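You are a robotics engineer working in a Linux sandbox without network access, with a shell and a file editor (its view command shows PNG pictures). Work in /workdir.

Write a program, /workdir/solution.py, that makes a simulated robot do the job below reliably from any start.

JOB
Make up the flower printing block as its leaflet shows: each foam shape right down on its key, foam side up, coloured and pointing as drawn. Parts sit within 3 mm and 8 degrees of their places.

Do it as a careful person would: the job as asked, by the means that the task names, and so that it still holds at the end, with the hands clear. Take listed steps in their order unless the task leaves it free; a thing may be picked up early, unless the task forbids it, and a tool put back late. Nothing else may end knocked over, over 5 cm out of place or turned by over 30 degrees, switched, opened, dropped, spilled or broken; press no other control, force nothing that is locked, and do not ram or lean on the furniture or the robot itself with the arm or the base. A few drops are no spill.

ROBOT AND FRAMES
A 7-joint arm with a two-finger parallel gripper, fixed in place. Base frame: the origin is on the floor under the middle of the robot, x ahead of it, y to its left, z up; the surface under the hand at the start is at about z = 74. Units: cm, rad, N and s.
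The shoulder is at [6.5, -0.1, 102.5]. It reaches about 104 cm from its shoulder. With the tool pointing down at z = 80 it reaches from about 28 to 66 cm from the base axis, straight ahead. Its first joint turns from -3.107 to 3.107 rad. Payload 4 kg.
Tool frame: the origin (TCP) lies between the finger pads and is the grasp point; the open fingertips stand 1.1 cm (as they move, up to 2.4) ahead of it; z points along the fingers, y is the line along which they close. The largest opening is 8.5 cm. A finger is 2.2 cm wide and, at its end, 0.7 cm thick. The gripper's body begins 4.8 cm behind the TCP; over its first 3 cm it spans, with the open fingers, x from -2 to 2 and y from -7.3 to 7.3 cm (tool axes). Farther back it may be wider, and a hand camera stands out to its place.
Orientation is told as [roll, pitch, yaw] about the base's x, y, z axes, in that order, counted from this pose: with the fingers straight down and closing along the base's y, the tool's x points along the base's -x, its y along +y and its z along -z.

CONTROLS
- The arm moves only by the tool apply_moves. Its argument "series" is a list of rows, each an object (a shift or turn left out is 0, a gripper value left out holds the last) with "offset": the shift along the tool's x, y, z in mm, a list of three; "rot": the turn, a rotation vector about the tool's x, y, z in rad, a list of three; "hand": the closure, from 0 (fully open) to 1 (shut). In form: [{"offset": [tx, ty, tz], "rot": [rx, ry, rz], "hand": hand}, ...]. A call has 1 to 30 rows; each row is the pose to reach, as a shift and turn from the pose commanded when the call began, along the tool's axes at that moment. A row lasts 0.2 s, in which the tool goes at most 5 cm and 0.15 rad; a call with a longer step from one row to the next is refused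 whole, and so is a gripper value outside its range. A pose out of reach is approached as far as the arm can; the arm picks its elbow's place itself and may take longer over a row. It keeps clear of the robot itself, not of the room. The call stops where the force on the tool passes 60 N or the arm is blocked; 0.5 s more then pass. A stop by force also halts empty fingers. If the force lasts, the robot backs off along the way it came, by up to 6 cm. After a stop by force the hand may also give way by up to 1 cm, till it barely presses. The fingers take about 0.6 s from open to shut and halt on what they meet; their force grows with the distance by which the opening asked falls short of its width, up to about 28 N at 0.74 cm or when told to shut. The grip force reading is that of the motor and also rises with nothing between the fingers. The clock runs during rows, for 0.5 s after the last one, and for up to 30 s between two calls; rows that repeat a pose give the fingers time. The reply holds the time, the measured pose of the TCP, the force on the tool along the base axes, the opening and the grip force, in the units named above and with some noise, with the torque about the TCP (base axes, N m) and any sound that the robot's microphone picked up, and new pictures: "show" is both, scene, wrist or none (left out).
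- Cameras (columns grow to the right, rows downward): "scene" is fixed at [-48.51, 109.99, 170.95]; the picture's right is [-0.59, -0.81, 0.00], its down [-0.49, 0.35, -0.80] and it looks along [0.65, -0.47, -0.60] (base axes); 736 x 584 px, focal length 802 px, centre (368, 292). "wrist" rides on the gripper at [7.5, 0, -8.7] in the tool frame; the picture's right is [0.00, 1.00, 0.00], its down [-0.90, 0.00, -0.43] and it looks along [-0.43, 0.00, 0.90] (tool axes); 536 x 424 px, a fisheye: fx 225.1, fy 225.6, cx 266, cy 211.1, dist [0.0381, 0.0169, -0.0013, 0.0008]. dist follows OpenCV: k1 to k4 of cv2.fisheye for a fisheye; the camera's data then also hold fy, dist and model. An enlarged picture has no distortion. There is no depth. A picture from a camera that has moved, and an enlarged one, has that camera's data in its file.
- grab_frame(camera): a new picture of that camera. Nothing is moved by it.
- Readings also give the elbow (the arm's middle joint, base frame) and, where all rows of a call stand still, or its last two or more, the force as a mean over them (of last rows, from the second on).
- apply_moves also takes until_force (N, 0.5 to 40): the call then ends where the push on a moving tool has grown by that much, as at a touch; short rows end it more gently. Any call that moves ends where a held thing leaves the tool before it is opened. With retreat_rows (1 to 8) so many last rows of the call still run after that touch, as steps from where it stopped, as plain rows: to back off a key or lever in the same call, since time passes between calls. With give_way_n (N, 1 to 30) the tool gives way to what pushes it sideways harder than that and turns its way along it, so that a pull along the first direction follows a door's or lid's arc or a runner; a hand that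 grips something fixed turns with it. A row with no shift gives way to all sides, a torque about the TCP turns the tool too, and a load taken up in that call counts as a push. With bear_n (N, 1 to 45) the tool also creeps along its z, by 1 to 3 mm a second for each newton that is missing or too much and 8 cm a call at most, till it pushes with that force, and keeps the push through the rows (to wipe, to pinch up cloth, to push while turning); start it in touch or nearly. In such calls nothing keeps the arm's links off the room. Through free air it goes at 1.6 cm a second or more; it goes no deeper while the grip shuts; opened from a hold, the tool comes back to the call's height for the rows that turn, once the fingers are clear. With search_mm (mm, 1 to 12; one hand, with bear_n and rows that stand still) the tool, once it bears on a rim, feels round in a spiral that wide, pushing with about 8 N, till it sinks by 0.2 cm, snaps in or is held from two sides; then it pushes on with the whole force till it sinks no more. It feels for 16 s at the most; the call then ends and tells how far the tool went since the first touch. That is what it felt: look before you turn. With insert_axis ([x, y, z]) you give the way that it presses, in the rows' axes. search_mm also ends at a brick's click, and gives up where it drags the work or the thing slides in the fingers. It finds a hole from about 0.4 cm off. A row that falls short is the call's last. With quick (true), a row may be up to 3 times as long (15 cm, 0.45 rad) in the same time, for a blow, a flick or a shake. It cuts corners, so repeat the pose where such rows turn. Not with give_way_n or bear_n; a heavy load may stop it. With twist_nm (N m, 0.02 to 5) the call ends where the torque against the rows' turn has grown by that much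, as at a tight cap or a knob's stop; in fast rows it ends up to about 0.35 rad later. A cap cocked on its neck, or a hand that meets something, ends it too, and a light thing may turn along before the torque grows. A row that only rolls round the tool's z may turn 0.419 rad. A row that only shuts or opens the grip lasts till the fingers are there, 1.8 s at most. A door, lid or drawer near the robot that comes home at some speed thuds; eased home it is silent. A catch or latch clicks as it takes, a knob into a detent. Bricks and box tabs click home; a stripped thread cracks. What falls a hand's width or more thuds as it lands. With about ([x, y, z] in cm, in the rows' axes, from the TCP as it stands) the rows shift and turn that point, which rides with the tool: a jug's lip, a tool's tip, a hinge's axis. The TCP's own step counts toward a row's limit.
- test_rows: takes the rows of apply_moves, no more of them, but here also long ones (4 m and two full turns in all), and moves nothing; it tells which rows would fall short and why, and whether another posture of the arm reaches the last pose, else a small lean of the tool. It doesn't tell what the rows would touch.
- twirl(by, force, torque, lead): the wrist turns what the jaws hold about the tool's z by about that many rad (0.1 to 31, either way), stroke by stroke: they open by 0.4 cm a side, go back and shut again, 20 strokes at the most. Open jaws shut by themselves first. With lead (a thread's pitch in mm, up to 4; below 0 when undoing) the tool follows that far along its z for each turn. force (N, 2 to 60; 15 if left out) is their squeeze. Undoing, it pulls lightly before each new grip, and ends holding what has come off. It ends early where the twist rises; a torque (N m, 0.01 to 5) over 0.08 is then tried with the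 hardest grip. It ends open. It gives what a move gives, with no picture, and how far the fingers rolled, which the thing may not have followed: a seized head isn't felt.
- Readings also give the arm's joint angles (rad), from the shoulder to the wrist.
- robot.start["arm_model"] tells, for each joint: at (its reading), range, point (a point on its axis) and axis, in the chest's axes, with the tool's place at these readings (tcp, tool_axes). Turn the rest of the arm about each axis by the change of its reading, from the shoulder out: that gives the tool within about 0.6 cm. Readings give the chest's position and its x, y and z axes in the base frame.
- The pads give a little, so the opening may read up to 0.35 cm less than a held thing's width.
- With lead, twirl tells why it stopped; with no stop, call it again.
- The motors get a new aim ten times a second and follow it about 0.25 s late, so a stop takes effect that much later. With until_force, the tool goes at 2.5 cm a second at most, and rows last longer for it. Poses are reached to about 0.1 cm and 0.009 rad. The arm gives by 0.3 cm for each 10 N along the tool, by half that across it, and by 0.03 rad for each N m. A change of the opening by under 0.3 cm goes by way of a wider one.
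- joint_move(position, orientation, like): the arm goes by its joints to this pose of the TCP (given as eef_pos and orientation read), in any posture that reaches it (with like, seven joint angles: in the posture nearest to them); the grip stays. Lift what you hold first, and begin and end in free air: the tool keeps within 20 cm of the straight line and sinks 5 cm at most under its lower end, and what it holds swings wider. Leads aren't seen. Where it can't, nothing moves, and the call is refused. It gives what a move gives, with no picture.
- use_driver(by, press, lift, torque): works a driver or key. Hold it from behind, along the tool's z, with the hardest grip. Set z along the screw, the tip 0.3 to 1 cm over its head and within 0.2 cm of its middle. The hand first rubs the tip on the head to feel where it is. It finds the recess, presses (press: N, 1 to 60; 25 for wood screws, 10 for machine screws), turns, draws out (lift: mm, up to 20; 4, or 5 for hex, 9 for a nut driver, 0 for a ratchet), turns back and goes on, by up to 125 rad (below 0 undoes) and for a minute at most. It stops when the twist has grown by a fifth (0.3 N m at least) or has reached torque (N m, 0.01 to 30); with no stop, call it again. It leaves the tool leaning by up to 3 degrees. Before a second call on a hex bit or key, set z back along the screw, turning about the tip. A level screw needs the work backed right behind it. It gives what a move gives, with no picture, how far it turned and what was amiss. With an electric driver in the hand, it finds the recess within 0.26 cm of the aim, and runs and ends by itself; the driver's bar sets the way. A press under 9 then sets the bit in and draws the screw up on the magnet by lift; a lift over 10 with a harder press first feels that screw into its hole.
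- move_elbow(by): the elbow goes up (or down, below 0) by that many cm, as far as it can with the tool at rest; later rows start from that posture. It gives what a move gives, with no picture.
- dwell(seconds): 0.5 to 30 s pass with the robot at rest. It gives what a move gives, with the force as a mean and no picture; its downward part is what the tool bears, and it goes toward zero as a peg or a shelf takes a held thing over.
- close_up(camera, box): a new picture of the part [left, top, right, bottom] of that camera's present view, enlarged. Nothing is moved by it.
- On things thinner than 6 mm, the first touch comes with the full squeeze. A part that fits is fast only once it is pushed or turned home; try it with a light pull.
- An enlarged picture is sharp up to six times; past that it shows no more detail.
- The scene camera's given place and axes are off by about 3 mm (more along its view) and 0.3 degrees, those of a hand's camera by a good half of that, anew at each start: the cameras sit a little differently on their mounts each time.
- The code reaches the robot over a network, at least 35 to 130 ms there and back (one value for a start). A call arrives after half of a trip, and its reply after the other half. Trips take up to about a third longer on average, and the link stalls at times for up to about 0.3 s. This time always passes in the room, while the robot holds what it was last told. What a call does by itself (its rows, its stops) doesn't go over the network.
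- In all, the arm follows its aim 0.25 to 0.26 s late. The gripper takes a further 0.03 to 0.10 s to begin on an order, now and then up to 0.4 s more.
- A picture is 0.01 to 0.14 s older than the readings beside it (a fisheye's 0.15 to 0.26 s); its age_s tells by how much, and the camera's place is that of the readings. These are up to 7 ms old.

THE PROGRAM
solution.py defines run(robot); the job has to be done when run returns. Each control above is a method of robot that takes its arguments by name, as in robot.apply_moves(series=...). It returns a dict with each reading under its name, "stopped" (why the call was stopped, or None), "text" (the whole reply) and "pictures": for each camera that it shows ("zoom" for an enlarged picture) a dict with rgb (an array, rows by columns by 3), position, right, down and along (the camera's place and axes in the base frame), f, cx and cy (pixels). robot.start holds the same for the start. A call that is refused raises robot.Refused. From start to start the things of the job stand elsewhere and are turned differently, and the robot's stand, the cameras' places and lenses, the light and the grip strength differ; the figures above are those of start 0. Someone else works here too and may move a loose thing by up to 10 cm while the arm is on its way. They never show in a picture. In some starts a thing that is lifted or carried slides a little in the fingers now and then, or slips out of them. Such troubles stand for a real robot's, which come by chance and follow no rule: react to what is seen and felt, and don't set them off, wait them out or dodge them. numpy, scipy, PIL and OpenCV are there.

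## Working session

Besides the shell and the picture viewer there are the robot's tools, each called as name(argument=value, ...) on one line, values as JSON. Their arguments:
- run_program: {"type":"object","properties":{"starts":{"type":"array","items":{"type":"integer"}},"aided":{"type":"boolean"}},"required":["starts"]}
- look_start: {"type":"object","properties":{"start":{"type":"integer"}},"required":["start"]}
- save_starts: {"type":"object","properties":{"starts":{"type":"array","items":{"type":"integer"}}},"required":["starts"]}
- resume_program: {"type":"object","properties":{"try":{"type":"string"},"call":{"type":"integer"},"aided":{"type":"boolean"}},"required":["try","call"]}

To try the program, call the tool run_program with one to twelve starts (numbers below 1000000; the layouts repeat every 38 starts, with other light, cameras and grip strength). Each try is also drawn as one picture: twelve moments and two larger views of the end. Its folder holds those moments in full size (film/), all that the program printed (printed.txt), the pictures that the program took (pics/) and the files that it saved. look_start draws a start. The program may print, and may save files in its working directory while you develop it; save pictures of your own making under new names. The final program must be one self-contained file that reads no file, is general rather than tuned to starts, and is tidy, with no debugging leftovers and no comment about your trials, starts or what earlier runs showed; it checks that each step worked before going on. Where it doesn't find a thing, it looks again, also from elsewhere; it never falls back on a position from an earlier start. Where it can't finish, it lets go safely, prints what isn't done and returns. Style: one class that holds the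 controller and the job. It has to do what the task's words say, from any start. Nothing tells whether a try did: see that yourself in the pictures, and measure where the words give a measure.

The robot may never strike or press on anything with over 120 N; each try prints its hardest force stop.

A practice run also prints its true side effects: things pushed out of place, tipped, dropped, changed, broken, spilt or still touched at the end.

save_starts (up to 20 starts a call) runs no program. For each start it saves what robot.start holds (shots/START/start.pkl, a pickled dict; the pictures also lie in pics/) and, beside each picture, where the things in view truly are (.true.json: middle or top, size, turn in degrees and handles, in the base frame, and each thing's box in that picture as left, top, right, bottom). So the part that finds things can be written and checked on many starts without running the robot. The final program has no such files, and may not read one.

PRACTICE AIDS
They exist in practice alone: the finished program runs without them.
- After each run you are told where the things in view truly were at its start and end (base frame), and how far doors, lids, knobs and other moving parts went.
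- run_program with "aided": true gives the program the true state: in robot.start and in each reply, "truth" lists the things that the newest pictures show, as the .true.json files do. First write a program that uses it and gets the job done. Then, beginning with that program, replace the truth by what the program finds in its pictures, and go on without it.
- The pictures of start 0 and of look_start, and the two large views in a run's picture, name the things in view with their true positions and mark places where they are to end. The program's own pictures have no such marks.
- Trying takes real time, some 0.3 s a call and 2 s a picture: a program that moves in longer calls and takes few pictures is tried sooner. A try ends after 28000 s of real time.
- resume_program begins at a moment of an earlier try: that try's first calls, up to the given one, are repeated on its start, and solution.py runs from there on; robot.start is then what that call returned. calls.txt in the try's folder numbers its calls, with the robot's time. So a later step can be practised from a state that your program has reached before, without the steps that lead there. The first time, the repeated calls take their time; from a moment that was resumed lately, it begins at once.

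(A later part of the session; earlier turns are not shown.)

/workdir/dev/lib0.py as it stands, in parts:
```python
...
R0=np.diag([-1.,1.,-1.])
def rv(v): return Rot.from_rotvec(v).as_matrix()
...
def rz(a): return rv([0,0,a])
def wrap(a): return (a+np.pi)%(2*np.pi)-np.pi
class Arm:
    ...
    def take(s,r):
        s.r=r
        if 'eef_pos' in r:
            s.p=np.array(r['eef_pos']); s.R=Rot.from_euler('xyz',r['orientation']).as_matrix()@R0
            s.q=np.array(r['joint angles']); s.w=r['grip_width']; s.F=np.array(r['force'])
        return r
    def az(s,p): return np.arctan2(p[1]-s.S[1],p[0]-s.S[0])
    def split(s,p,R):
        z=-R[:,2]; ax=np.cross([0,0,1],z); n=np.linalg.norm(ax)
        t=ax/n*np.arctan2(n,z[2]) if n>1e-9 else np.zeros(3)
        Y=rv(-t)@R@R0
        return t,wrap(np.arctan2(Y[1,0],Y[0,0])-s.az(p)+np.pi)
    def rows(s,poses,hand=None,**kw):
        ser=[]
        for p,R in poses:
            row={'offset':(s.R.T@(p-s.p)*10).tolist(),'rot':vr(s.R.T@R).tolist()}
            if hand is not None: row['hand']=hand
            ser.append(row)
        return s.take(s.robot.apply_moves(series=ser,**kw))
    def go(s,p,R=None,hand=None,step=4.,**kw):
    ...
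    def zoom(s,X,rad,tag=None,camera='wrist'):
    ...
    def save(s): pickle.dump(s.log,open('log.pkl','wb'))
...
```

View /tmp/a.png

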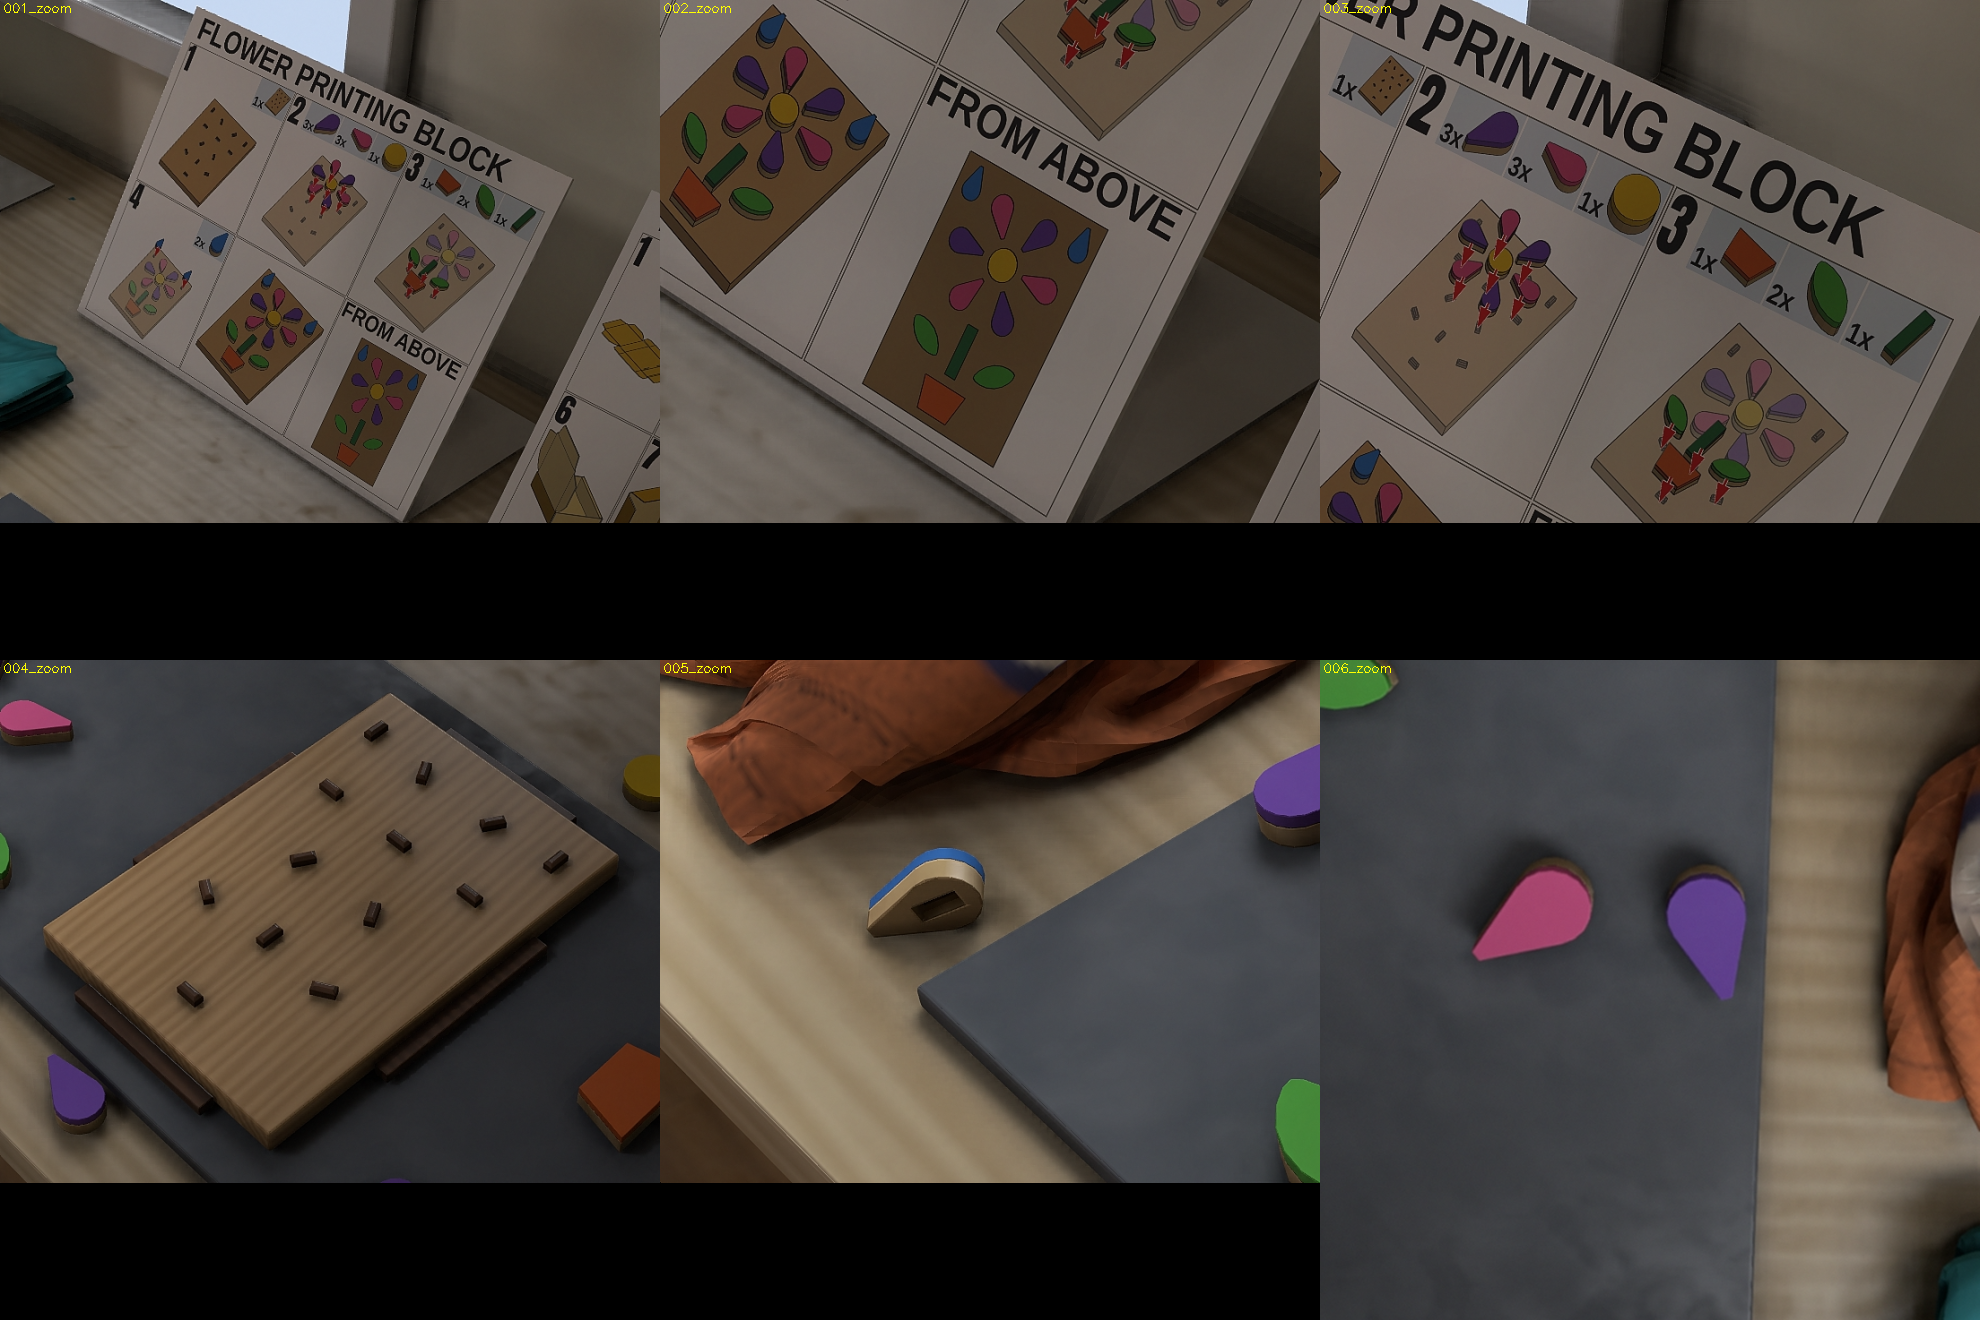

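```bash
cd /workdir; ls runs/005_start7/pics/*.png | xargs -n1 basename | tr '\n' ' '; cat > lg.py <<'E'
import pickle,sys,cv2,numpy as np
# usage: lg.py log.pkl cols w idx... (or tag=...)
L=pickle.load(open(sys.argv[1],'rb')); cols,w=int(sys.argv[2]),int(sys.argv[3])
idx=[]
for a in sys.argv[4:]:
    if a.startswith('tag='): idx+=[i for i,z in enumerate(L) if str(z['tag']).startswith(a[4:])]
    elif '-' in a: x,y=a.split('-'); idx+=list(range(int(x),min(int(y)+1,len(L))))
    else: idx.append(int(a))
cells=[]
for k in idx:
    z=L[k]; i=z['rgb'] if 'rgb' in z else cv2.imdecode(z['png'],1)
    i=i[...,::-1]; s=w/max(i.shape[:2])
    i=cv2.resize(i,None,fx=s,fy=s,interpolation=cv2.INTER_AREA)[:w,:w]
    c=np.zeros((w,w,3),np.uint8);c[:i.shape[0],:i.shape[1]]=i
    cv2.putText(c,f"{k} {z['tag']}",(3,12),0,0.42,(0,255,255),1); cells.append(c)
while len(cells)%cols: cells.append(np.zeros((w,w,3),np.uint8))
cv2.imwrite('/tmp/a.png',np.vstack([np.hstack(cells[i:i+cols]) for i in range(0,len(cells),cols)]))
E
rm /tmp/a.png; python3 lg.py runs/005_start7/log.pkl 3 450 0 1 3 6 7 8; python3 -c "
import pickle
for z in pickle.load(open('runs/005_start7/log.pkl','rb')): print(z['box'],z['rgb'].shape,z['f'],z['cx'],z['cy'],z['age_s'],z['along'],z['R']@[-0.4305,0,0.9026])"
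```

```text
000_scene.png 000_wrist.png 002_zoom.png 005_zoom.png 007_zoom.png 010_zoom.png 012_zoom.png 015_zoom.png 016_wrist.png 018_zoom.png 022_zoom.png 026_zoom.png 030_zoom.png [166, 55, 366, 256] (536, 536, 3) 483.9 267.8 424.7 0.233 [ 0.3941 -0.1674 -0.9037] [ 0.39503845 -0.16650506 -0.90345874]
[166, 57, 366, 256] (536, 536, 3) 486.3 267.8 421.9 0.23 [-0.0013 -0.4295 -0.9031] [-0.00103188 -0.43050255 -0.90259819]
[144, 34, 385, 275] (536, 536, 3) 369.0 271.9 406.3 0.224 [ 0.0014 -0.2454 -0.9694] [ 0.00192125 -0.24551724 -0.96939909]
[166, 56, 365, 255] (536, 536, 3) 488.0 269.2 425.3 0.244 [-4.328e-01 -5.000e-04 -9.015e-01] [-4.32303790e-01 -6.88510764e-04 -9.01737195e-01]
[167, 55, 367, 256] (536, 536, 3) 484.1 264.8 425.2 0.232 [ 0.0025  0.4316 -0.9021] [ 0.00320383  0.43233859 -0.90171508]
[164, 56, 364, 256] (536, 536, 3) 485.1 273.9 423.7 0.222 [ 0.4156  0.4344 -0.7991] [ 0.4162143   0.43502651 -0.79845764]
[184, 75, 347, 239] (536, 536, 3) 632.7 269.5 450.3 0.215 [ 0.0013  0.4284 -0.9036] [ 7.70073997e-04  4.28693249e-01 -9.03459194e-01]
[184, 73, 348, 237] (536, 536, 3) 626.5 267.8 455.4 0.222 [-0.0014 -0.4319 -0.9019] [-0.00102864 -0.43230688 -0.90173539]
[184, 74, 347, 237] (536, 536, 3) 631.5 269.7 454.9 0.215 [ 5.000e-04  4.293e-01 -9.032e-01] [ 0.00162746  0.42869085 -0.90345919]
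[184, 74, 348, 237] (536, 536, 3) 627.2 267.8 453.6 0.232 [-2.000e-04 -4.302e-01 -9.027e-01] [ 0.00171752 -0.43050036 -0.90259819]
```

View /tmp/a.png

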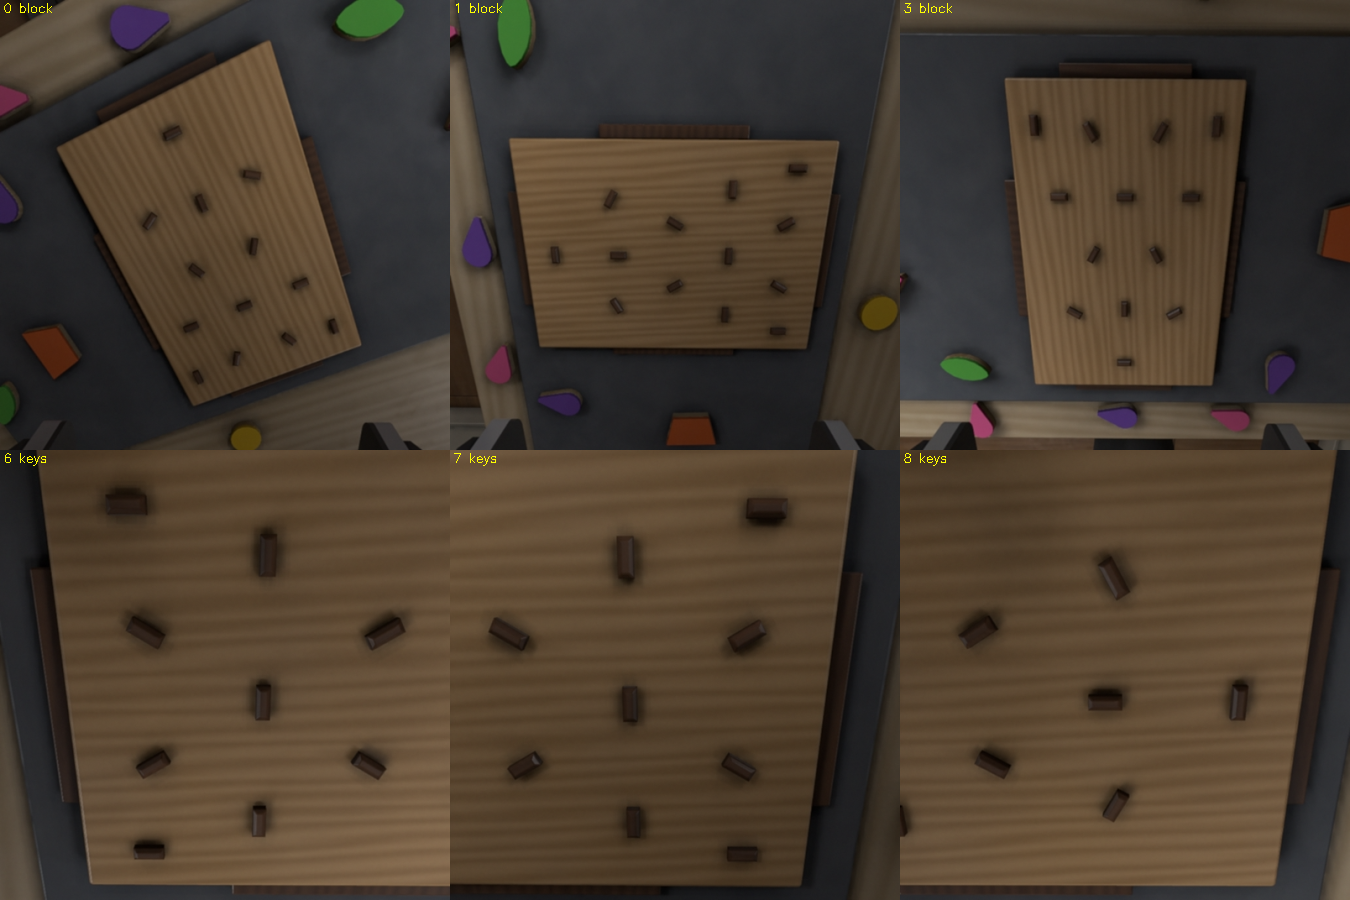

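```bash
cd /workdir
cat > dev/cal1.py <<'E'
import sys; sys.path.insert(0,'dev')
from lib0 import *
from scipy.optimize import least_squares
from scipy.ndimage import map_coordinates, gaussian_filter
def camof(z,m):
    Rc=np.array([z['right'],z['down'],z['along']]).T
    U,_,Vt=np.linalg.svd(Rc); Rc=U@Vt
    return z['position']+Rc@m[:3], Rc@rv(m[3:6])
def proj(z,m,X):
    o,Rc=camof(z,m); d=(X-o)@Rc
    return d[...,:2]/d[...,2:]*z['f']+[z['cx'],z['cy']]
def back(z,m,u,h):
    o,Rc=camof(z,m); d=np.c_[(u-[z['cx'],z['cy']])/z['f'],np.ones(len(u))]@Rc.T
    return o+d*((h-o[2])/d[:,2:])
def calib(L,b,verbose=True):
  m=np.zeros(6); size=np.array([9.,13.])
  for it,rng in enumerate((14,6,3,3)):
    obs=[]
    for z in L:
        g=gaussian_filter(z['rgb'][...,0].astype(float),0.8); H,W=g.shape
        Rb=rz(b[3]); o=Rb.T@(camof(z,m)[0]-b[:3])
        for ax,sg in((0,1),(0,-1),(1,1),(1,-1)):
            if sg*o[ax]>size[ax]-0.5: continue
            P=np.zeros((40,3));P[:,ax]=sg*size[ax];P[:,1-ax]=np.linspace(-.95,.95,40)*size[1-ax]
            u=proj(z,m,P@Rb.T+b[:3]);Q=P.copy();Q[:,ax]+=sg*.1
            t=u[-1]-u[0];t/=np.linalg.norm(t);n=np.array([t[1],-t[0]]);n*=np.sign(n@(proj(z,m,Q@Rb.T+b[:3])-u)[20])
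            s=np.arange(-rng-2,rng+2.01,.25)
            S=u[:,None]+s[None,:,None]*n
            ok=((S>2)&(S<[W-3,H-3])).all((1,2))
            if ok.sum()<5: continue
            v=map_coordinates(g,[S[ok][...,1],S[ok][...,0]],order=3)
            d=-(v[:,2:]-v[:,:-2]); k=d[:,1:-1].argmax(1)+1; i=np.arange(len(k))
            fr=.5*(d[i,k-1]-d[i,k+1])/(d[i,k-1]-2*d[i,k]+d[i,k+1]-1e-9)
            e=u[ok]+(s[k+1]+np.clip(fr,-1,1)*.25)[:,None]*n
            obs.append((z,ax,sg,e))
    def res(x,parts=False):
        out=[]
        for z,ax,sg,e in obs:
            P=(back(z,x[:6],e+x[12:14]*0,x[8])-x[6:9])@rz(x[9])
            out.append(sg*P[:,ax]-size[ax]-x[10]*0)
        if parts: return out
        return np.concatenate(out+[x[:3]*0.05,x[3:6]*3,x[10:]])
    r=least_squares(res,np.r_[m,b,0,0,0,0],loss='soft_l1',f_scale=0.03); m=r.x[:6]; b=r.x[6:10]
    if verbose: print(m.round(4),b.round(4),np.std(r.fun))
  if verbose: print([round(float(np.median(o)),3) for o in res(r.x,True)])
  return m,b
if __name__=='__main__':
  L=pickle.load(open('runs/005_start7/log.pkl','rb'))
  m,b=calib(L,np.array([47.5,2,77.1,-np.pi/2]))
  # rectified views
  acc=[]
  xs=np.arange(-9,9,.02);ys=np.arange(13,-13,-.02);X,Y=np.meshgrid(xs,ys)
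  P=np.stack([X,Y,0*X+0.2],-1)@rz(b[3]).T+b[:3]
  num=0;den=0
  for z in L:
    u=proj(z,m,P).astype(np.float32)
    im=cv2.remap(z['rgb'][...,0].astype(np.float32),u[...,0],u[...,1],cv2.INTER_LINEAR,borderValue=np.nan)
    bg=cv2.medianBlur(np.nan_to_num(im,nan=100).astype(np.uint8),121)
    im=im/np.maximum(bg,1)
    w=(z['tag']=='keys')*3+1
    num=num+np.nan_to_num(im)*w;den=den+np.isfinite(im)*w
  A=num/den
  cv2.imwrite('/tmp/b.png',np.clip(A*200,0,255))
  n,lab,st,cen=cv2.connectedComponentsWithStats((A<0.66).astype(np.uint8))
  for i in range(1,n):
    if 800<st[i,4]<4000:
        pts=np.argwhere(lab==i)[:,::-1].astype(np.float32); (cx,cy),(w,h),an=cv2.minAreaRect(pts)
        C=np.cov(pts.T); an=-0.5*np.degrees(np.arctan2(2*C[0,1],C[0,0]-C[1,1]))
        print(round(-9+cen[i,0]*.02,3),round(13-cen[i,1]*.02,3),round(max(w,h)*.02,2),round(min(w,h)*.02,2),round(an,1))
E
python3 dev/cal1.py
```

```text
[ 0.1832 -0.0095 -0.1101  0.0036  0.0052 -0.018 ] [47.4668  2.0123 76.2701 -1.558 ] 0.019451761891412643
[ 0.1991 -0.1394 -0.2183 -0.0006  0.0018 -0.0071] [47.463   2.012  76.3556 -1.5696] 0.022766372537642292
[ 0.1993 -0.1395 -0.2186 -0.0006  0.0018 -0.0071] [47.4631  2.0121 76.3556 -1.5696] 0.02274399207682375
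[ 0.1993 -0.1395 -0.2186 -0.0006  0.0018 -0.0071] [47.4631  2.0121 76.3556 -1.5696] 0.02274399939890887
[-0.005, 0.001, 0.034, -0.009, -0.003, -0.0, 0.009, -0.006, -0.021, 0.012, -0.008, 0.025, -0.03, 0.005, -0.036, 0.031, 0.033, -0.024, 0.007, -0.014, -0.003, -0.025, 0.023, 0.011, -0.002, 0.068, 0.005, -0.0, -0.02, 0.008, -0.035]
-6.853 9.911 1.56 0.94 89.1
7.142 9.93 1.54 0.86 89.0
-2.554 9.513 1.6 0.94 -60.1
2.816 9.482 1.57 0.8 58.6
5.526 4.83 1.64 0.94 1.7
-5.287 4.752 1.7 0.9 3.1
0.097 4.804 1.62 0.9 1.0
-2.584 0.097 1.58 0.94 62.8
2.844 0.131 1.59 0.92 -59.0
0.123 -4.817 1.52 0.9 -89.1
4.715 -5.227 1.6 0.81 30.6
-4.519 -5.211 1.71 0.81 -30.2
0.093 -10.333 1.64 0.9 -0.8[ WARN:0@1.962] global loadsave.cpp:1063 imwrite_ Unsupported depth image for selected encoder is fallbacked to CV_8U.
```

```bash
cd /workdir; cat > dev/e2.py <<'E'
def tip(w): return np.interp(w,[0,1,1.66,2.56,3.35,4.31,5.06,6.83,8.57],[2.38,2.42,2.42,2.39,2.32,2.22,2.09,1.66,1.09])
def run(robot):
    a=Arm(robot); T=robot.start['truth']
    def vw(X,dist,yaw,lean,c=0.3):
        R=rz(yaw)@rv([0,lean,0])@R0
        o=np.array(X)-dist*(R@[-c,0,np.sqrt(1-c*c)])
        a.go(o-R@[7.5,0,-8.7],R); a.rows([(a.p,a.R)])
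    def best(yaw,X):
        return min((yaw,yaw+np.pi),key=lambda y:abs(wrap(y-a.az(X)+np.pi)))
    B=np.array([47.5,2,76.6])
    for yaw,lean in [(-1.57,0),(-1.57,-0.35),(-1.57,0.35),(-3.14,0),(1.57,0),(1.57,0.35),(1.57,-0.35)]:
        vw(B,30,yaw,lean,0.1-lean*.6); a.zoom(B,15,'block')
    for yaw in (1.57,3.14):
        vw([52.3,2,76.8],17,yaw,-0.2,0.2); a.zoom([52.3,2,76.8],2,'key')
    vw([52.3,2,76.8],17,3.14,0.2,0.55); a.zoom([52.3,2,76.8],2,'key')
    a.go([46,8,80.2],rz(-3.14)@R0,hand=0.8)
    a.go([46,8,78],step=0.15,until_force=3); print('block top',a.p[2]-tip(a.w))
    a.go([46,8,88],hand=0)
    for i in (0,3,8,10,7,12):
        t=T[i]; X=np.array(t['centre']); y=best(np.radians(t['yaw']),X); nm=t['name']
        top=X+[0,0,.65]
        vw(top,19,y,-0.15,0.15); a.zoom(top,3.6,nm)
        vw(top,19,y,0.2,0.5); a.zoom(top,3.6,nm)
        w=t['size'][1]
        R=rz(y)@R0; zg=t['foot_top_z'][0]+0.25+tip(w)
        a.go([X[0],X[1],zg+3],R,hand=1-(w+1.5)/8.55); a.go([X[0],X[1],zg],R)
        r=a.rows([(a.p,a.R)],hand=1-(w-0.6)/8.55); print(nm,a.w,r['grip_force'],a.p,a.F)
        a.go(a.p+[0,0,3]); a.zoom(a.p+a.R@[0,0,1.2],3.6,nm+' held')
        a.go([X[0],X[1],95]); back=(a.p.copy(),list(a.r['orientation']),a.q.tolist())
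        z=np.array([-0.25,-0.93,0.25]);z/=np.linalg.norm(z);yy=np.cross(z,[0,0,1]);yy/=np.linalg.norm(yy)
        Rs=np.array([np.cross(yy,z),yy,z]).T
        a.take(robot.joint_move(position=[38,-25,112],orientation=Rot.from_matrix(Rs@R0).as_euler('xyz').tolist()))
        a.zoom(a.p+a.R@[0,0,2.4],3.6,nm+' under','scene')
        a.take(robot.joint_move(position=back[0].tolist(),orientation=back[1],like=back[2]))
        a.go([X[0],X[1],zg+1],R);a.go([X[0],X[1],zg+.05],R)
        a.rows([(a.p,a.R)],hand=1-(w+1.5)/8.55); a.go(a.p+[0,0,8],hand=0.)
        a.save()
E
cat dev/lib0.py dev/e2.py > solution.py
```

```text
(no output)
```

run_program(starts=[7], aided=true)

```text
start 7: the program crashed; ended at 57 s after 46 calls; force stops 0; side effects: foam heart0 is still touched; picture: runs/006_start7/film.png
truly, at the start (base frame, cm): flower centre middle [67.4, -3.7, 74.6], turned 83.0 degrees; pink petal middle [29.7, -9.6, 74.6], turned -110.0 degrees; purple petal middle [44.7, 30.1, 75.5], turned -166.0 degrees; pink petal middle [44.1, 24.1, 75.5], turned 124.0 degrees; purple petal middle [35.6, -13.6, 75.5], turned -11.0 degrees; pink petal middle [29.2, 17.8, 74.6], turned -174.0 degrees; purple petal middle [29.8, 2.7, 74.6], turned -101.0 degrees; flower stem middle [59.7, -26.5, 75.5], turned -87.0 degrees; leaf shape middle [36.0, 18.0, 75.5], turned -105.0 degrees; leaf shape middle [52.9, -25.4, 75.5], turned 144.0 degrees; pot shape middle [49.5, -17.1, 75.5], turned -178.0 degrees; raindrop shape middle [33.8, 35.0, 74.8], turned -36.0 degrees; raindrop shape middle [65.7, -18.6, 74.6], turned -99.0 degrees; orange t-shirt middle [42.5, 44.4, 77.2], its own corners (two of the hem, then the upper outer ends) [[45.7, 42.2, 74.1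], [45.7, 44.2, 74.3], [40.9, 53.4, 74.1], [48.9, 38.2, 74.6]], the middle of its top edge [31.4, 41.0, 74.4], 21% lying open; printing block middle [47.5, 2.0, 76.0], turned -90.0 degrees; work board middle [47.5, 2.0, 74.8], turned -90.0 degrees
truly, at the end (base frame, cm): flower centre middle [67.4, -3.6, 92.8], turned 83.0 degrees; pink petal middle [29.7, -9.6, 74.6], turned -110.0 degrees; purple petal middle [44.7, 30.1, 75.5], turned -166.0 degrees; pink petal middle [44.1, 24.1, 75.5], turned 124.0 degrees; purple petal middle [35.6, -13.6, 75.5], turned -11.0 degrees; pink petal middle [29.2, 17.8, 74.6], turned -174.0 degrees; purple petal middle [29.8, 2.7, 74.6], turned -101.0 degrees; flower stem middle [59.7, -26.5, 75.5], turned -87.0 degrees; leaf shape middle [36.0, 18.0, 75.5], turned -105.0 degrees; leaf shape middle [52.9, -25.4, 75.5], turned 144.0 degrees; pot shape middle [49.5, -17.1, 75.5], turned -178.0 degrees; raindrop shape middle [65.7, -18.6, 74.6], turned -99.0 degrees; printing block middle [47.5, 2.0, 76.0], turned -90.0 degrees; work board middle [47.5, 2.0, 74.8], turned -90.0 degrees; box leaflet middle [96.9, -20.0, 87.3], turned -90.0 degrees; flower block leaflet middle [95.0, 27.4, 87.3], turned -93.0 degrees
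stopped stopped in row 11: the force on the tool changed by as much as was asked; the commanded pose now lies on the row's line, as far along as the tool got
block top 76.49199999999999
flower centre 3.41 26.1 [67.43 -3.66 76.61] [0.  0.3 0.2]
Traceback (most recent call last):
  File "solution.py", line 100, in run
    a.take(robot.joint_move(position=[38,-25,112],orientation=Rot.from_matrix(Rs@R0).as_euler('xyz').tolist()))
           ~~~~~~~~~~~~~~~~^^^^^^^^^^^^^^^^^^^^^^^^^^^^^^^^^^^^^^^^^^^^^^^^^^^^^^^^^^^^^^^^^^^^^^^^^^^^^^^^^^^
Refused: it found no way there; nothing moved
```

```bash
cd /workdir; python3 - <<'E'
s=open('dev/e2.py').read()
i=s.index("        a.go([X[0],X[1],95])"); j=s.index("        a.go([X[0],X[1],zg+1],R)")
s=s[:i]+'''        a.go([X[0],X[1],95]); a.go([50,-10,100],rz(-1.57)@R0)
        Rs=rz(-0.25)@rv([-1.95,0,0])@rz(-1.57)@R0
        a.go([42,-38,118],Rs); print(a.p,a.q,a.R[:,2])
        a.zoom(a.p+a.R@[0,0,2.4],3.6,nm+' under','scene')
        a.go([50,-10,100],rz(-1.57)@R0); a.go([X[0],X[1],95],R)
'''+s[j:]
open('dev/e2.py','w').write(s)
E
cat dev/lib0.py dev/e2.py > solution.py
```

```text
(no output)
```

run_program(starts=[7], aided=true)

```text
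start 7: the program ran to its end; ended at 279 s after 166 calls; force stops 0; side effects: none; picture: runs/007_start7/film.png
truly, at the start (base frame, cm): flower centre middle [67.4, -3.7, 74.6], turned 83.0 degrees; pink petal middle [29.7, -9.6, 74.6], turned -110.0 degrees; purple petal middle [44.7, 30.1, 75.5], turned -166.0 degrees; pink petal middle [44.1, 24.1, 75.5], turned 124.0 degrees; purple petal middle [35.6, -13.6, 75.5], turned -11.0 degrees; pink petal middle [29.2, 17.8, 74.6], turned -174.0 degrees; purple petal middle [29.8, 2.7, 74.6], turned -101.0 degrees; flower stem middle [59.7, -26.5, 75.5], turned -87.0 degrees; leaf shape middle [36.0, 18.0, 75.5], turned -105.0 degrees; leaf shape middle [52.9, -25.4, 75.5], turned 144.0 degrees; pot shape middle [49.5, -17.1, 75.5], turned -178.0 degrees; raindrop shape middle [33.8, 35.0, 74.8], turned -36.0 degrees; raindrop shape middle [65.7, -18.6, 74.6], turned -99.0 degrees; orange t-shirt middle [42.5, 44.4, 77.2], its own corners (two of the hem, then the upper outer ends) [[45.7, 42.2, 74.1], [45.7, 44.2, 74.3], [40.9, 53.4, 74.1], [48.9, 38.2, 74.6]], the middle of its top edge [31.4, 41.0, 74.4], 21% lying open; printing block middle [47.5, 2.0, 76.0], turned -90.0 degrees; work board middle [47.5, 2.0, 74.8], turned -90.0 degrees
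truly, at the end (base frame, cm): flower centre middle [74.8, -3.6, 74.6], turned 74.0 degrees; pink petal middle [29.7, -9.6, 74.6], turned -110.0 degrees; purple petal middle [44.7, 30.1, 75.5], turned -167.0 degrees; pink petal middle [43.9, 24.1, 75.5], turned 114.0 degrees; purple petal middle [35.4, -13.6, 75.5], turned -11.0 degrees; pink petal middle [29.2, 17.8, 74.6], turned -174.0 degrees; purple petal middle [29.8, 2.7, 74.6], turned -101.0 degrees; flower stem middle [59.7, -26.9, 75.5], turned -88.0 degrees; leaf shape middle [35.9, 18.1, 75.5], turned -105.0 degrees; leaf shape middle [52.7, -25.4, 75.5], turned 144.0 degrees; pot shape middle [49.4, -17.0, 75.5], turned -178.0 degrees; raindrop shape middle [53.2, -14.4, 75.5], turned -139.0 degrees; printing block middle [47.4, 2.0, 76.0], turned -90.0 degrees; work board middle [47.4, 2.0, 74.8], turned -90.0 degrees; yellow t-shirt middle [45.0, -38.4, 77.2], its own corners (two of the hem, then the upper outer ends) [[41.8, -36.2, 74.1], [41.8, -38.2, 74.3], [46.6, -47.4, 74.1], [38.6, -32.2, 74.6]], the middle of its top edge [56.1, -35.0, 74.4], 21% lying open; box leaflet middle [96.9, -20.0, 87.3], turned -90.0 degrees
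stopped stopped in row 11: the force on the tool changed by as much as was asked; the commanded pose now lies on the row's line, as far along as the tool got
block top 76.48233333333334
flower centre 2.81 0.1 [67.43 -3.6  76.58] [0.  0.3 0.2]
[ 42.17 -37.99 117.94] [0.152 0.808 0.583 1.878 1.578 1.536 0.541] [-0.23050038 -0.8981559   0.37441361]
pink petal 2.62 24.9 [44.11 24.04 77.54] [ 0.   0.4 -0.2]
[ 42.1  -37.91 118.07] [0.339 0.923 0.908 1.892 1.466 1.29  0.545] [-0.22802923 -0.89800057  0.37629462]
leaf shape 2.3 26.1 [35.96 18.04 77.62] [0.  0.2 0.5]
[ 41.94 -38.09 117.89] [0.339 0.927 0.911 1.895 1.466 1.281 0.539] [-0.22767877 -0.89886314  0.37444283]
pot shape 3.39 25.8 [ 49.44 -17.11  77.45] [-0.3 -0.6  0.1]
[ 42.01 -37.98 118.03] [0.272 0.862 0.782 1.895 1.52  1.386 0.534] [-0.2225932  -0.90205334  0.36980001]
flower stem 1.39 28.5 [ 59.77 -26.49  77.53] [ 1.1 -0.2  0.5]
[ 42.01 -37.98 117.96] [0.283 0.866 0.796 1.897 1.513 1.37  0.538] [-0.22053958 -0.90408339  0.36605398]
stopped stopped in row 1: the held thing left the tool; the commanded pose is now the measured one
raindrop shape 2.19 21.6 [ 65.61 -18.7   77.21] [-2.9 -0.6  7.7]
stopped stopped in row 24: the held thing left the tool; the commanded pose is now the measured one
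[ 41.96 -37.99 117.87] [0.367 0.953 0.965 1.899 1.443 1.236 0.546] [-0.2279115  -0.89918979  0.37351583]
```

```bash
cd /workdir; python3 lg.py runs/007_start7/log.pkl 6 330 7 8 9 10 11 12 14-32
```

```text
(no output)
```

View /tmp/a.png

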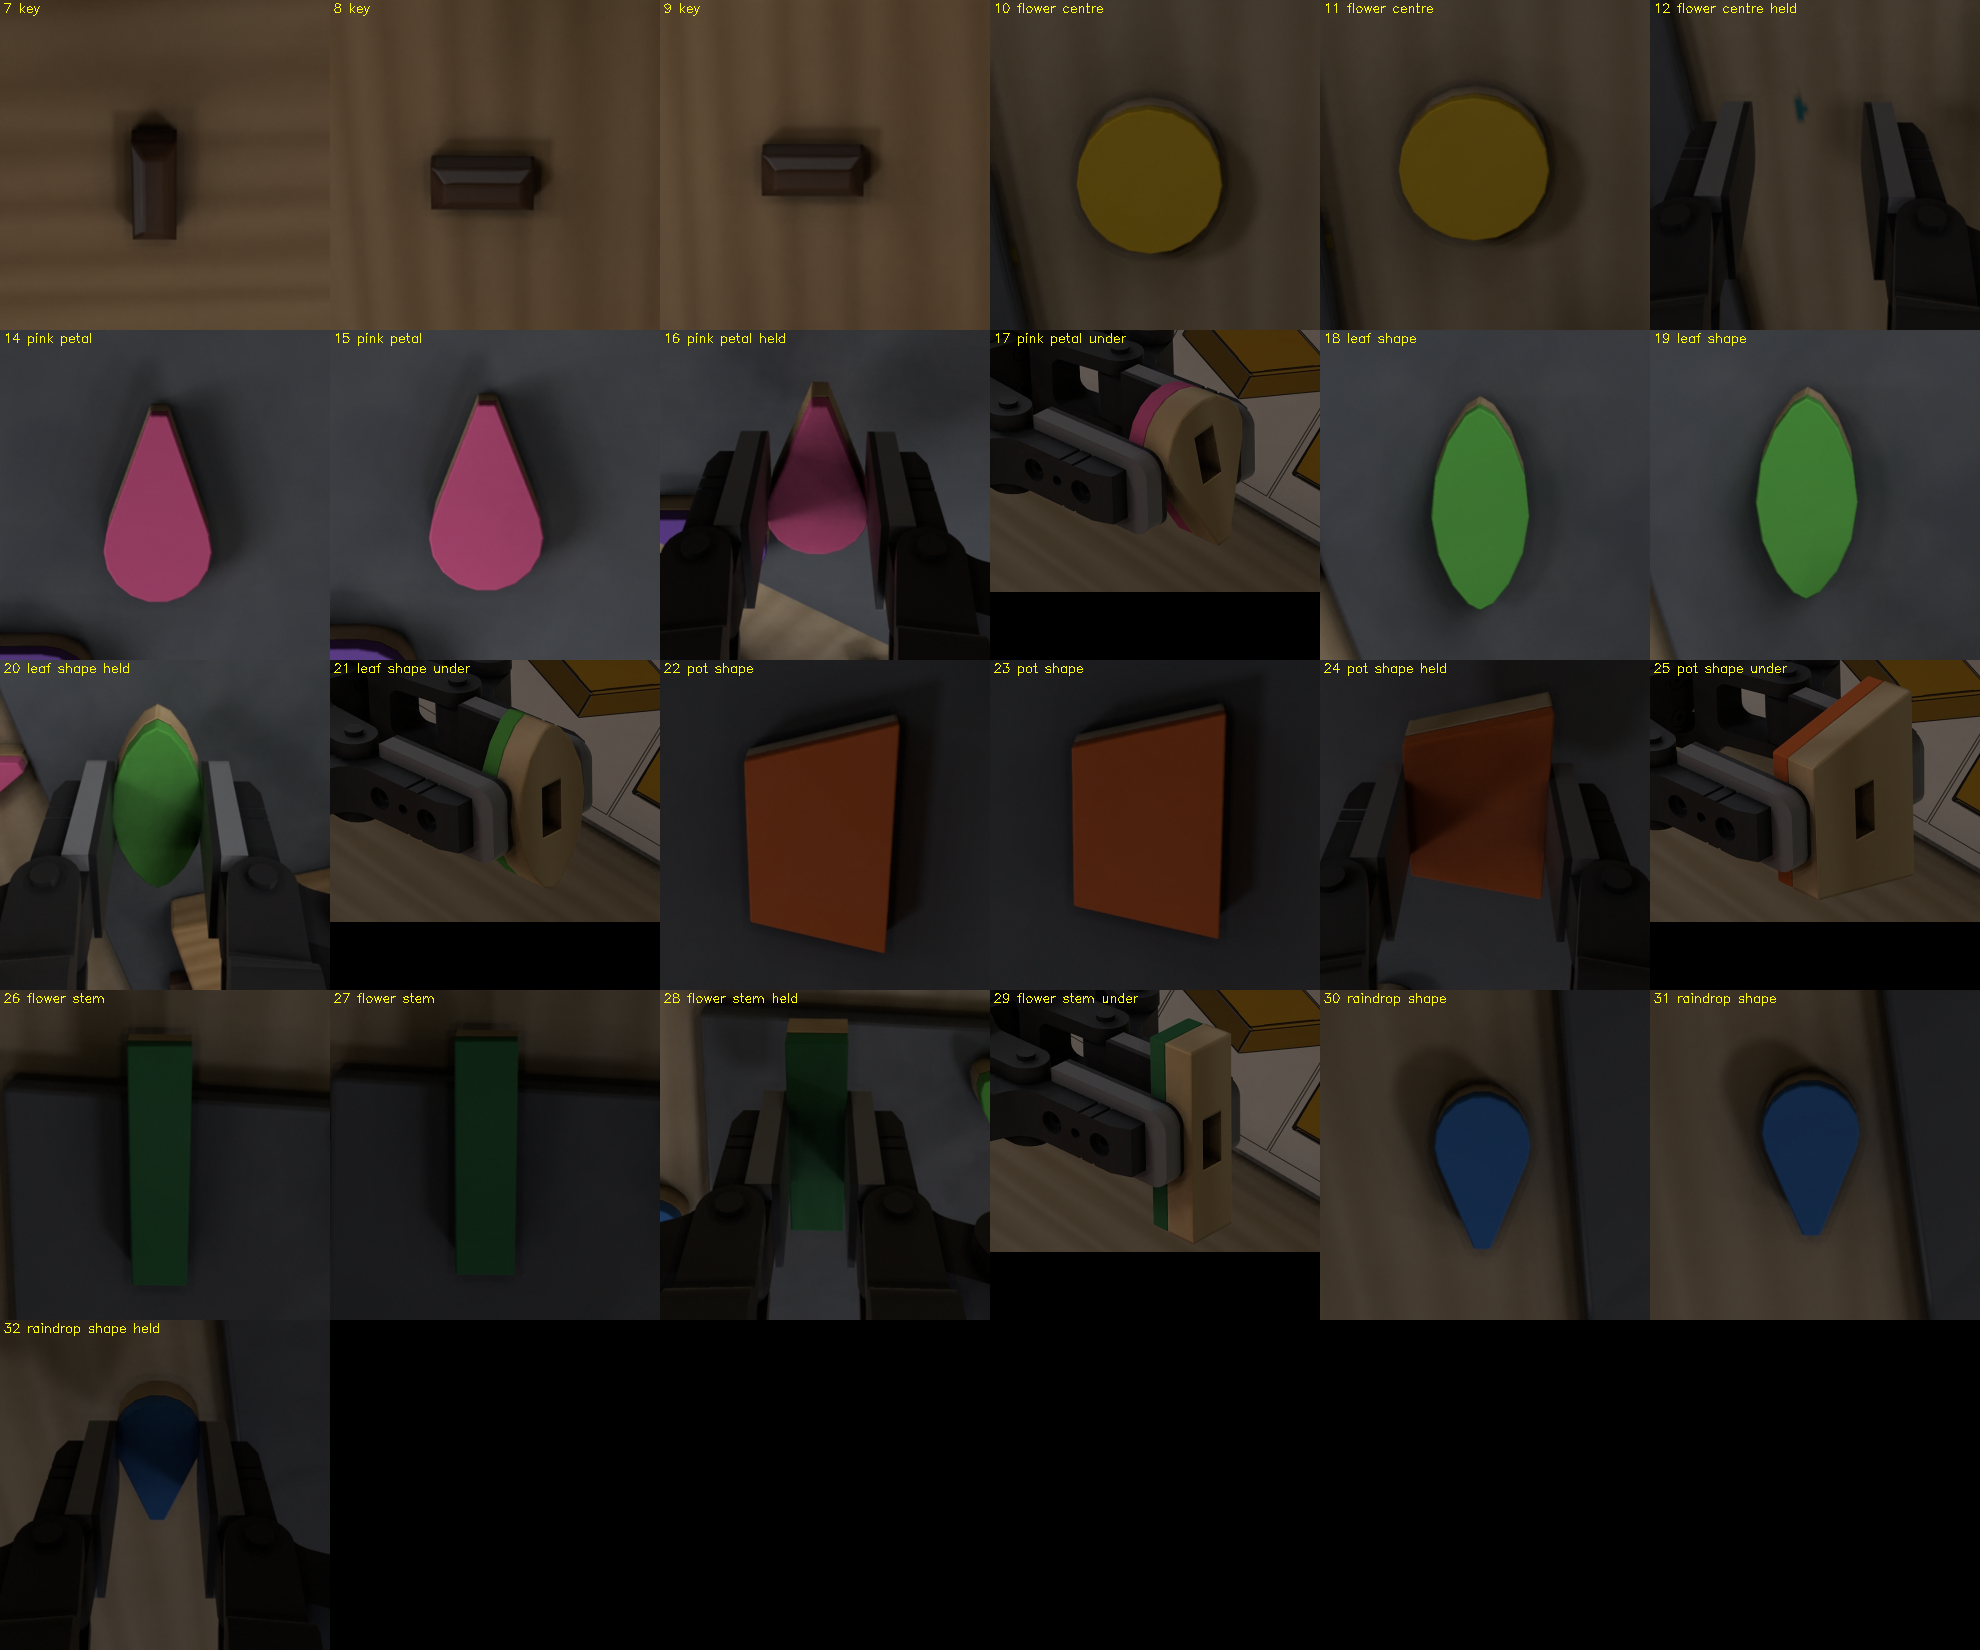

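```bash
cd /workdir
cat > dev/geo1.py <<'E'
import sys; sys.path.insert(0,'dev')
from cal1 import *
L=pickle.load(open('runs/007_start7/log.pkl','rb'))
m,b=calib(L[:7],np.array([47.5,2,76.5,-np.pi/2]))
for k in (7,8,9): 
    print('key', k, proj(L[k],m,np.array([0,4.8,.6])@rz(b[3]).T+b[:3]))
cells=[]
for k in (10,14,18,22,26,30):
    z=L[k]; nm=z['tag']; t=min([t for t in z['truth'] if t['name']==nm],key=lambda t:np.linalg.norm(np.array(t['centre'][:2])-z['p'][:2]))
    top=t['foot_top_z'][0]+1.3
    xs=np.arange(-3,3,.01);ys=np.arange(2,-2,-.01);X,Y=np.meshgrid(xs,ys)
    P=np.stack([X,Y,0*X],-1)@rz(np.radians(t['yaw'])).T+[t['centre'][0],t['centre'][1],top]
    u=proj(z,m,P).astype(np.float32); im=cv2.remap(z['rgb'],u[...,0],u[...,1],cv2.INTER_CUBIC)
    c=im[180:220,280:320].reshape(-1,3).mean(0)
    d=np.linalg.norm(im-c,axis=2)/np.linalg.norm(c)
    n,lab=cv2.connectedComponents((d<0.2).astype(np.uint8)); M=(lab==lab[200,300]).astype(np.uint8)
    ct=max(cv2.findContours(M,0,1)[0],key=len); ap=cv2.approxPolyDP(ct,1.6,True)[:,0]
    print(nm,t['yaw'],[(round(-3+x*.01,2),round(2-y*.01,2)) for x,y in ap.tolist()])
    im=np.clip(im*(200/c.max()),0,255).astype(np.uint8)
    for p in ap: cv2.circle(im,tuple(map(int,p)),2,(255,255,255),-1)
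    cells.append(im[...,::-1])
cv2.imwrite('/tmp/a.png',np.vstack([np.hstack(cells[:3]),np.hstack(cells[3:])]))
E
python3 dev/geo1.py
```

```text
[ 0.2115 -0.0827 -0.2091  0.0008  0.0023 -0.0089] [47.4783  2.0147 76.3618 -1.5683] 0.015158025375839271
[ 0.2131 -0.0867 -0.2108  0.0007  0.0022 -0.0089] [47.4781  2.0148 76.3629 -1.5683] 0.014676644251424136
[ 0.2131 -0.0867 -0.2108  0.0007  0.0022 -0.0089] [47.4781  2.0148 76.3629 -1.5683] 0.014678508295630131
[ 0.2131 -0.0867 -0.2108  0.0007  0.0022 -0.0089] [47.4781  2.0148 76.3629 -1.5683] 0.014678513516195228
[-0.005, -0.005, 0.015, 0.009, -0.002, 0.001, -0.0, 0.001, 0.007, -0.025, -0.027, 0.008, -0.032, 0.011, 0.017, -0.012, 0.004, -0.0, 0.002, 0.011, 0.004, 0.0, -0.005, 0.001]
key 7 [246.69162918 315.73604259]
key 8 [242.03157931 307.86555179]
key 9 [240.22702259 280.30321388]
flower centre 83.0 [(-0.03, 1.72), (-0.51, 1.64), (-1.0, 1.38), (-1.36, 1.01), (-1.59, 0.54), (-1.67, 0.0), (-1.58, -0.5), (-1.34, -0.96), (-0.98, -1.32), (-0.49, -1.57), (-0.04, -1.62), (0.02, -1.65), (0.45, -1.56), (0.53, -1.57), (0.81, -1.41), (1.01, -1.33), (1.39, -0.95), (1.63, -0.48), (1.72, 0.04), (1.71, 0.25), (1.67, 0.28), (1.67, 0.31), (1.72, 0.39), (1.67, 0.4), (1.7, 0.53), (1.65, 0.53), (1.68, 0.57), (1.63, 0.58), (1.65, 0.6), (1.62, 0.64), (1.64, 0.67), (1.51, 0.87), (1.48, 0.96), (1.02, 1.4), (0.53, 1.64)]
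pink petal 124.0 [(2.18, 0.28), (2.03, 0.68), (1.73, 1.02), (1.36, 1.23), (0.88, 1.3), (0.56, 1.22), (0.47, 1.22), (-2.12, 0.22), (-2.14, 0.2), (-2.13, -0.1), (-2.15, -0.15), (0.33, -1.14), (0.93, -1.26), (1.33, -1.19), (1.73, -0.97), (2.02, -0.64), (2.19, -0.2)]
leaf shape -105.0 [(2.33, 0.04), (2.17, 0.33), (1.64, 0.72), (0.89, 1.03), (-0.06, 1.15), (-0.94, 1.03), (-1.7, 0.74), (-1.79, 0.67), (-1.86, 0.65), (-1.9, 0.59), (-1.95, 0.58), (-2.25, 0.36), (-2.33, 0.28), (-2.47, 0.01), (-2.39, -0.03), (-2.22, -0.31), (-1.63, -0.72), (-1.31, -0.83), (-0.93, -1.0), (0.02, -1.11), (0.86, -0.97), (0.92, -0.98), (1.69, -0.65), (2.2, -0.25), (2.33, 0.0)]
pot shape -179.0 [(2.67, 1.71), (1.16, 1.71), (0.97, 1.69), (-2.64, 1.64), (-2.61, 1.45), (-2.25, 0.11), (-2.24, -0.04), (-2.0, -0.92), (-1.91, -1.35), (-1.88, -1.39), (-1.83, -1.67), (-1.54, -1.69), (1.88, -1.65), (1.93, -1.63), (2.59, 1.27)]
flower stem -87.0 [(2.76, 0.65), (-0.21, 0.65), (-1.46, 0.62), (-2.68, 0.62), (-2.76, 0.64), (-2.76, -0.69), (-2.68, -0.73), (-2.07, -0.71), (0.91, -0.72), (2.78, -0.7)]
raindrop shape -99.0 [(1.72, 0.14), (1.59, 0.43), (1.58, 0.5), (1.32, 0.78), (1.01, 0.95), (0.61, 1.0), (0.24, 0.92), (-1.77, 0.1), (-1.8, 0.05), (-1.8, -0.21), (-1.78, -0.28), (0.17, -1.04), (0.34, -1.1), (0.74, -1.15), (1.09, -1.07), (1.37, -0.9), (1.63, -0.57), (1.73, -0.24)]
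```

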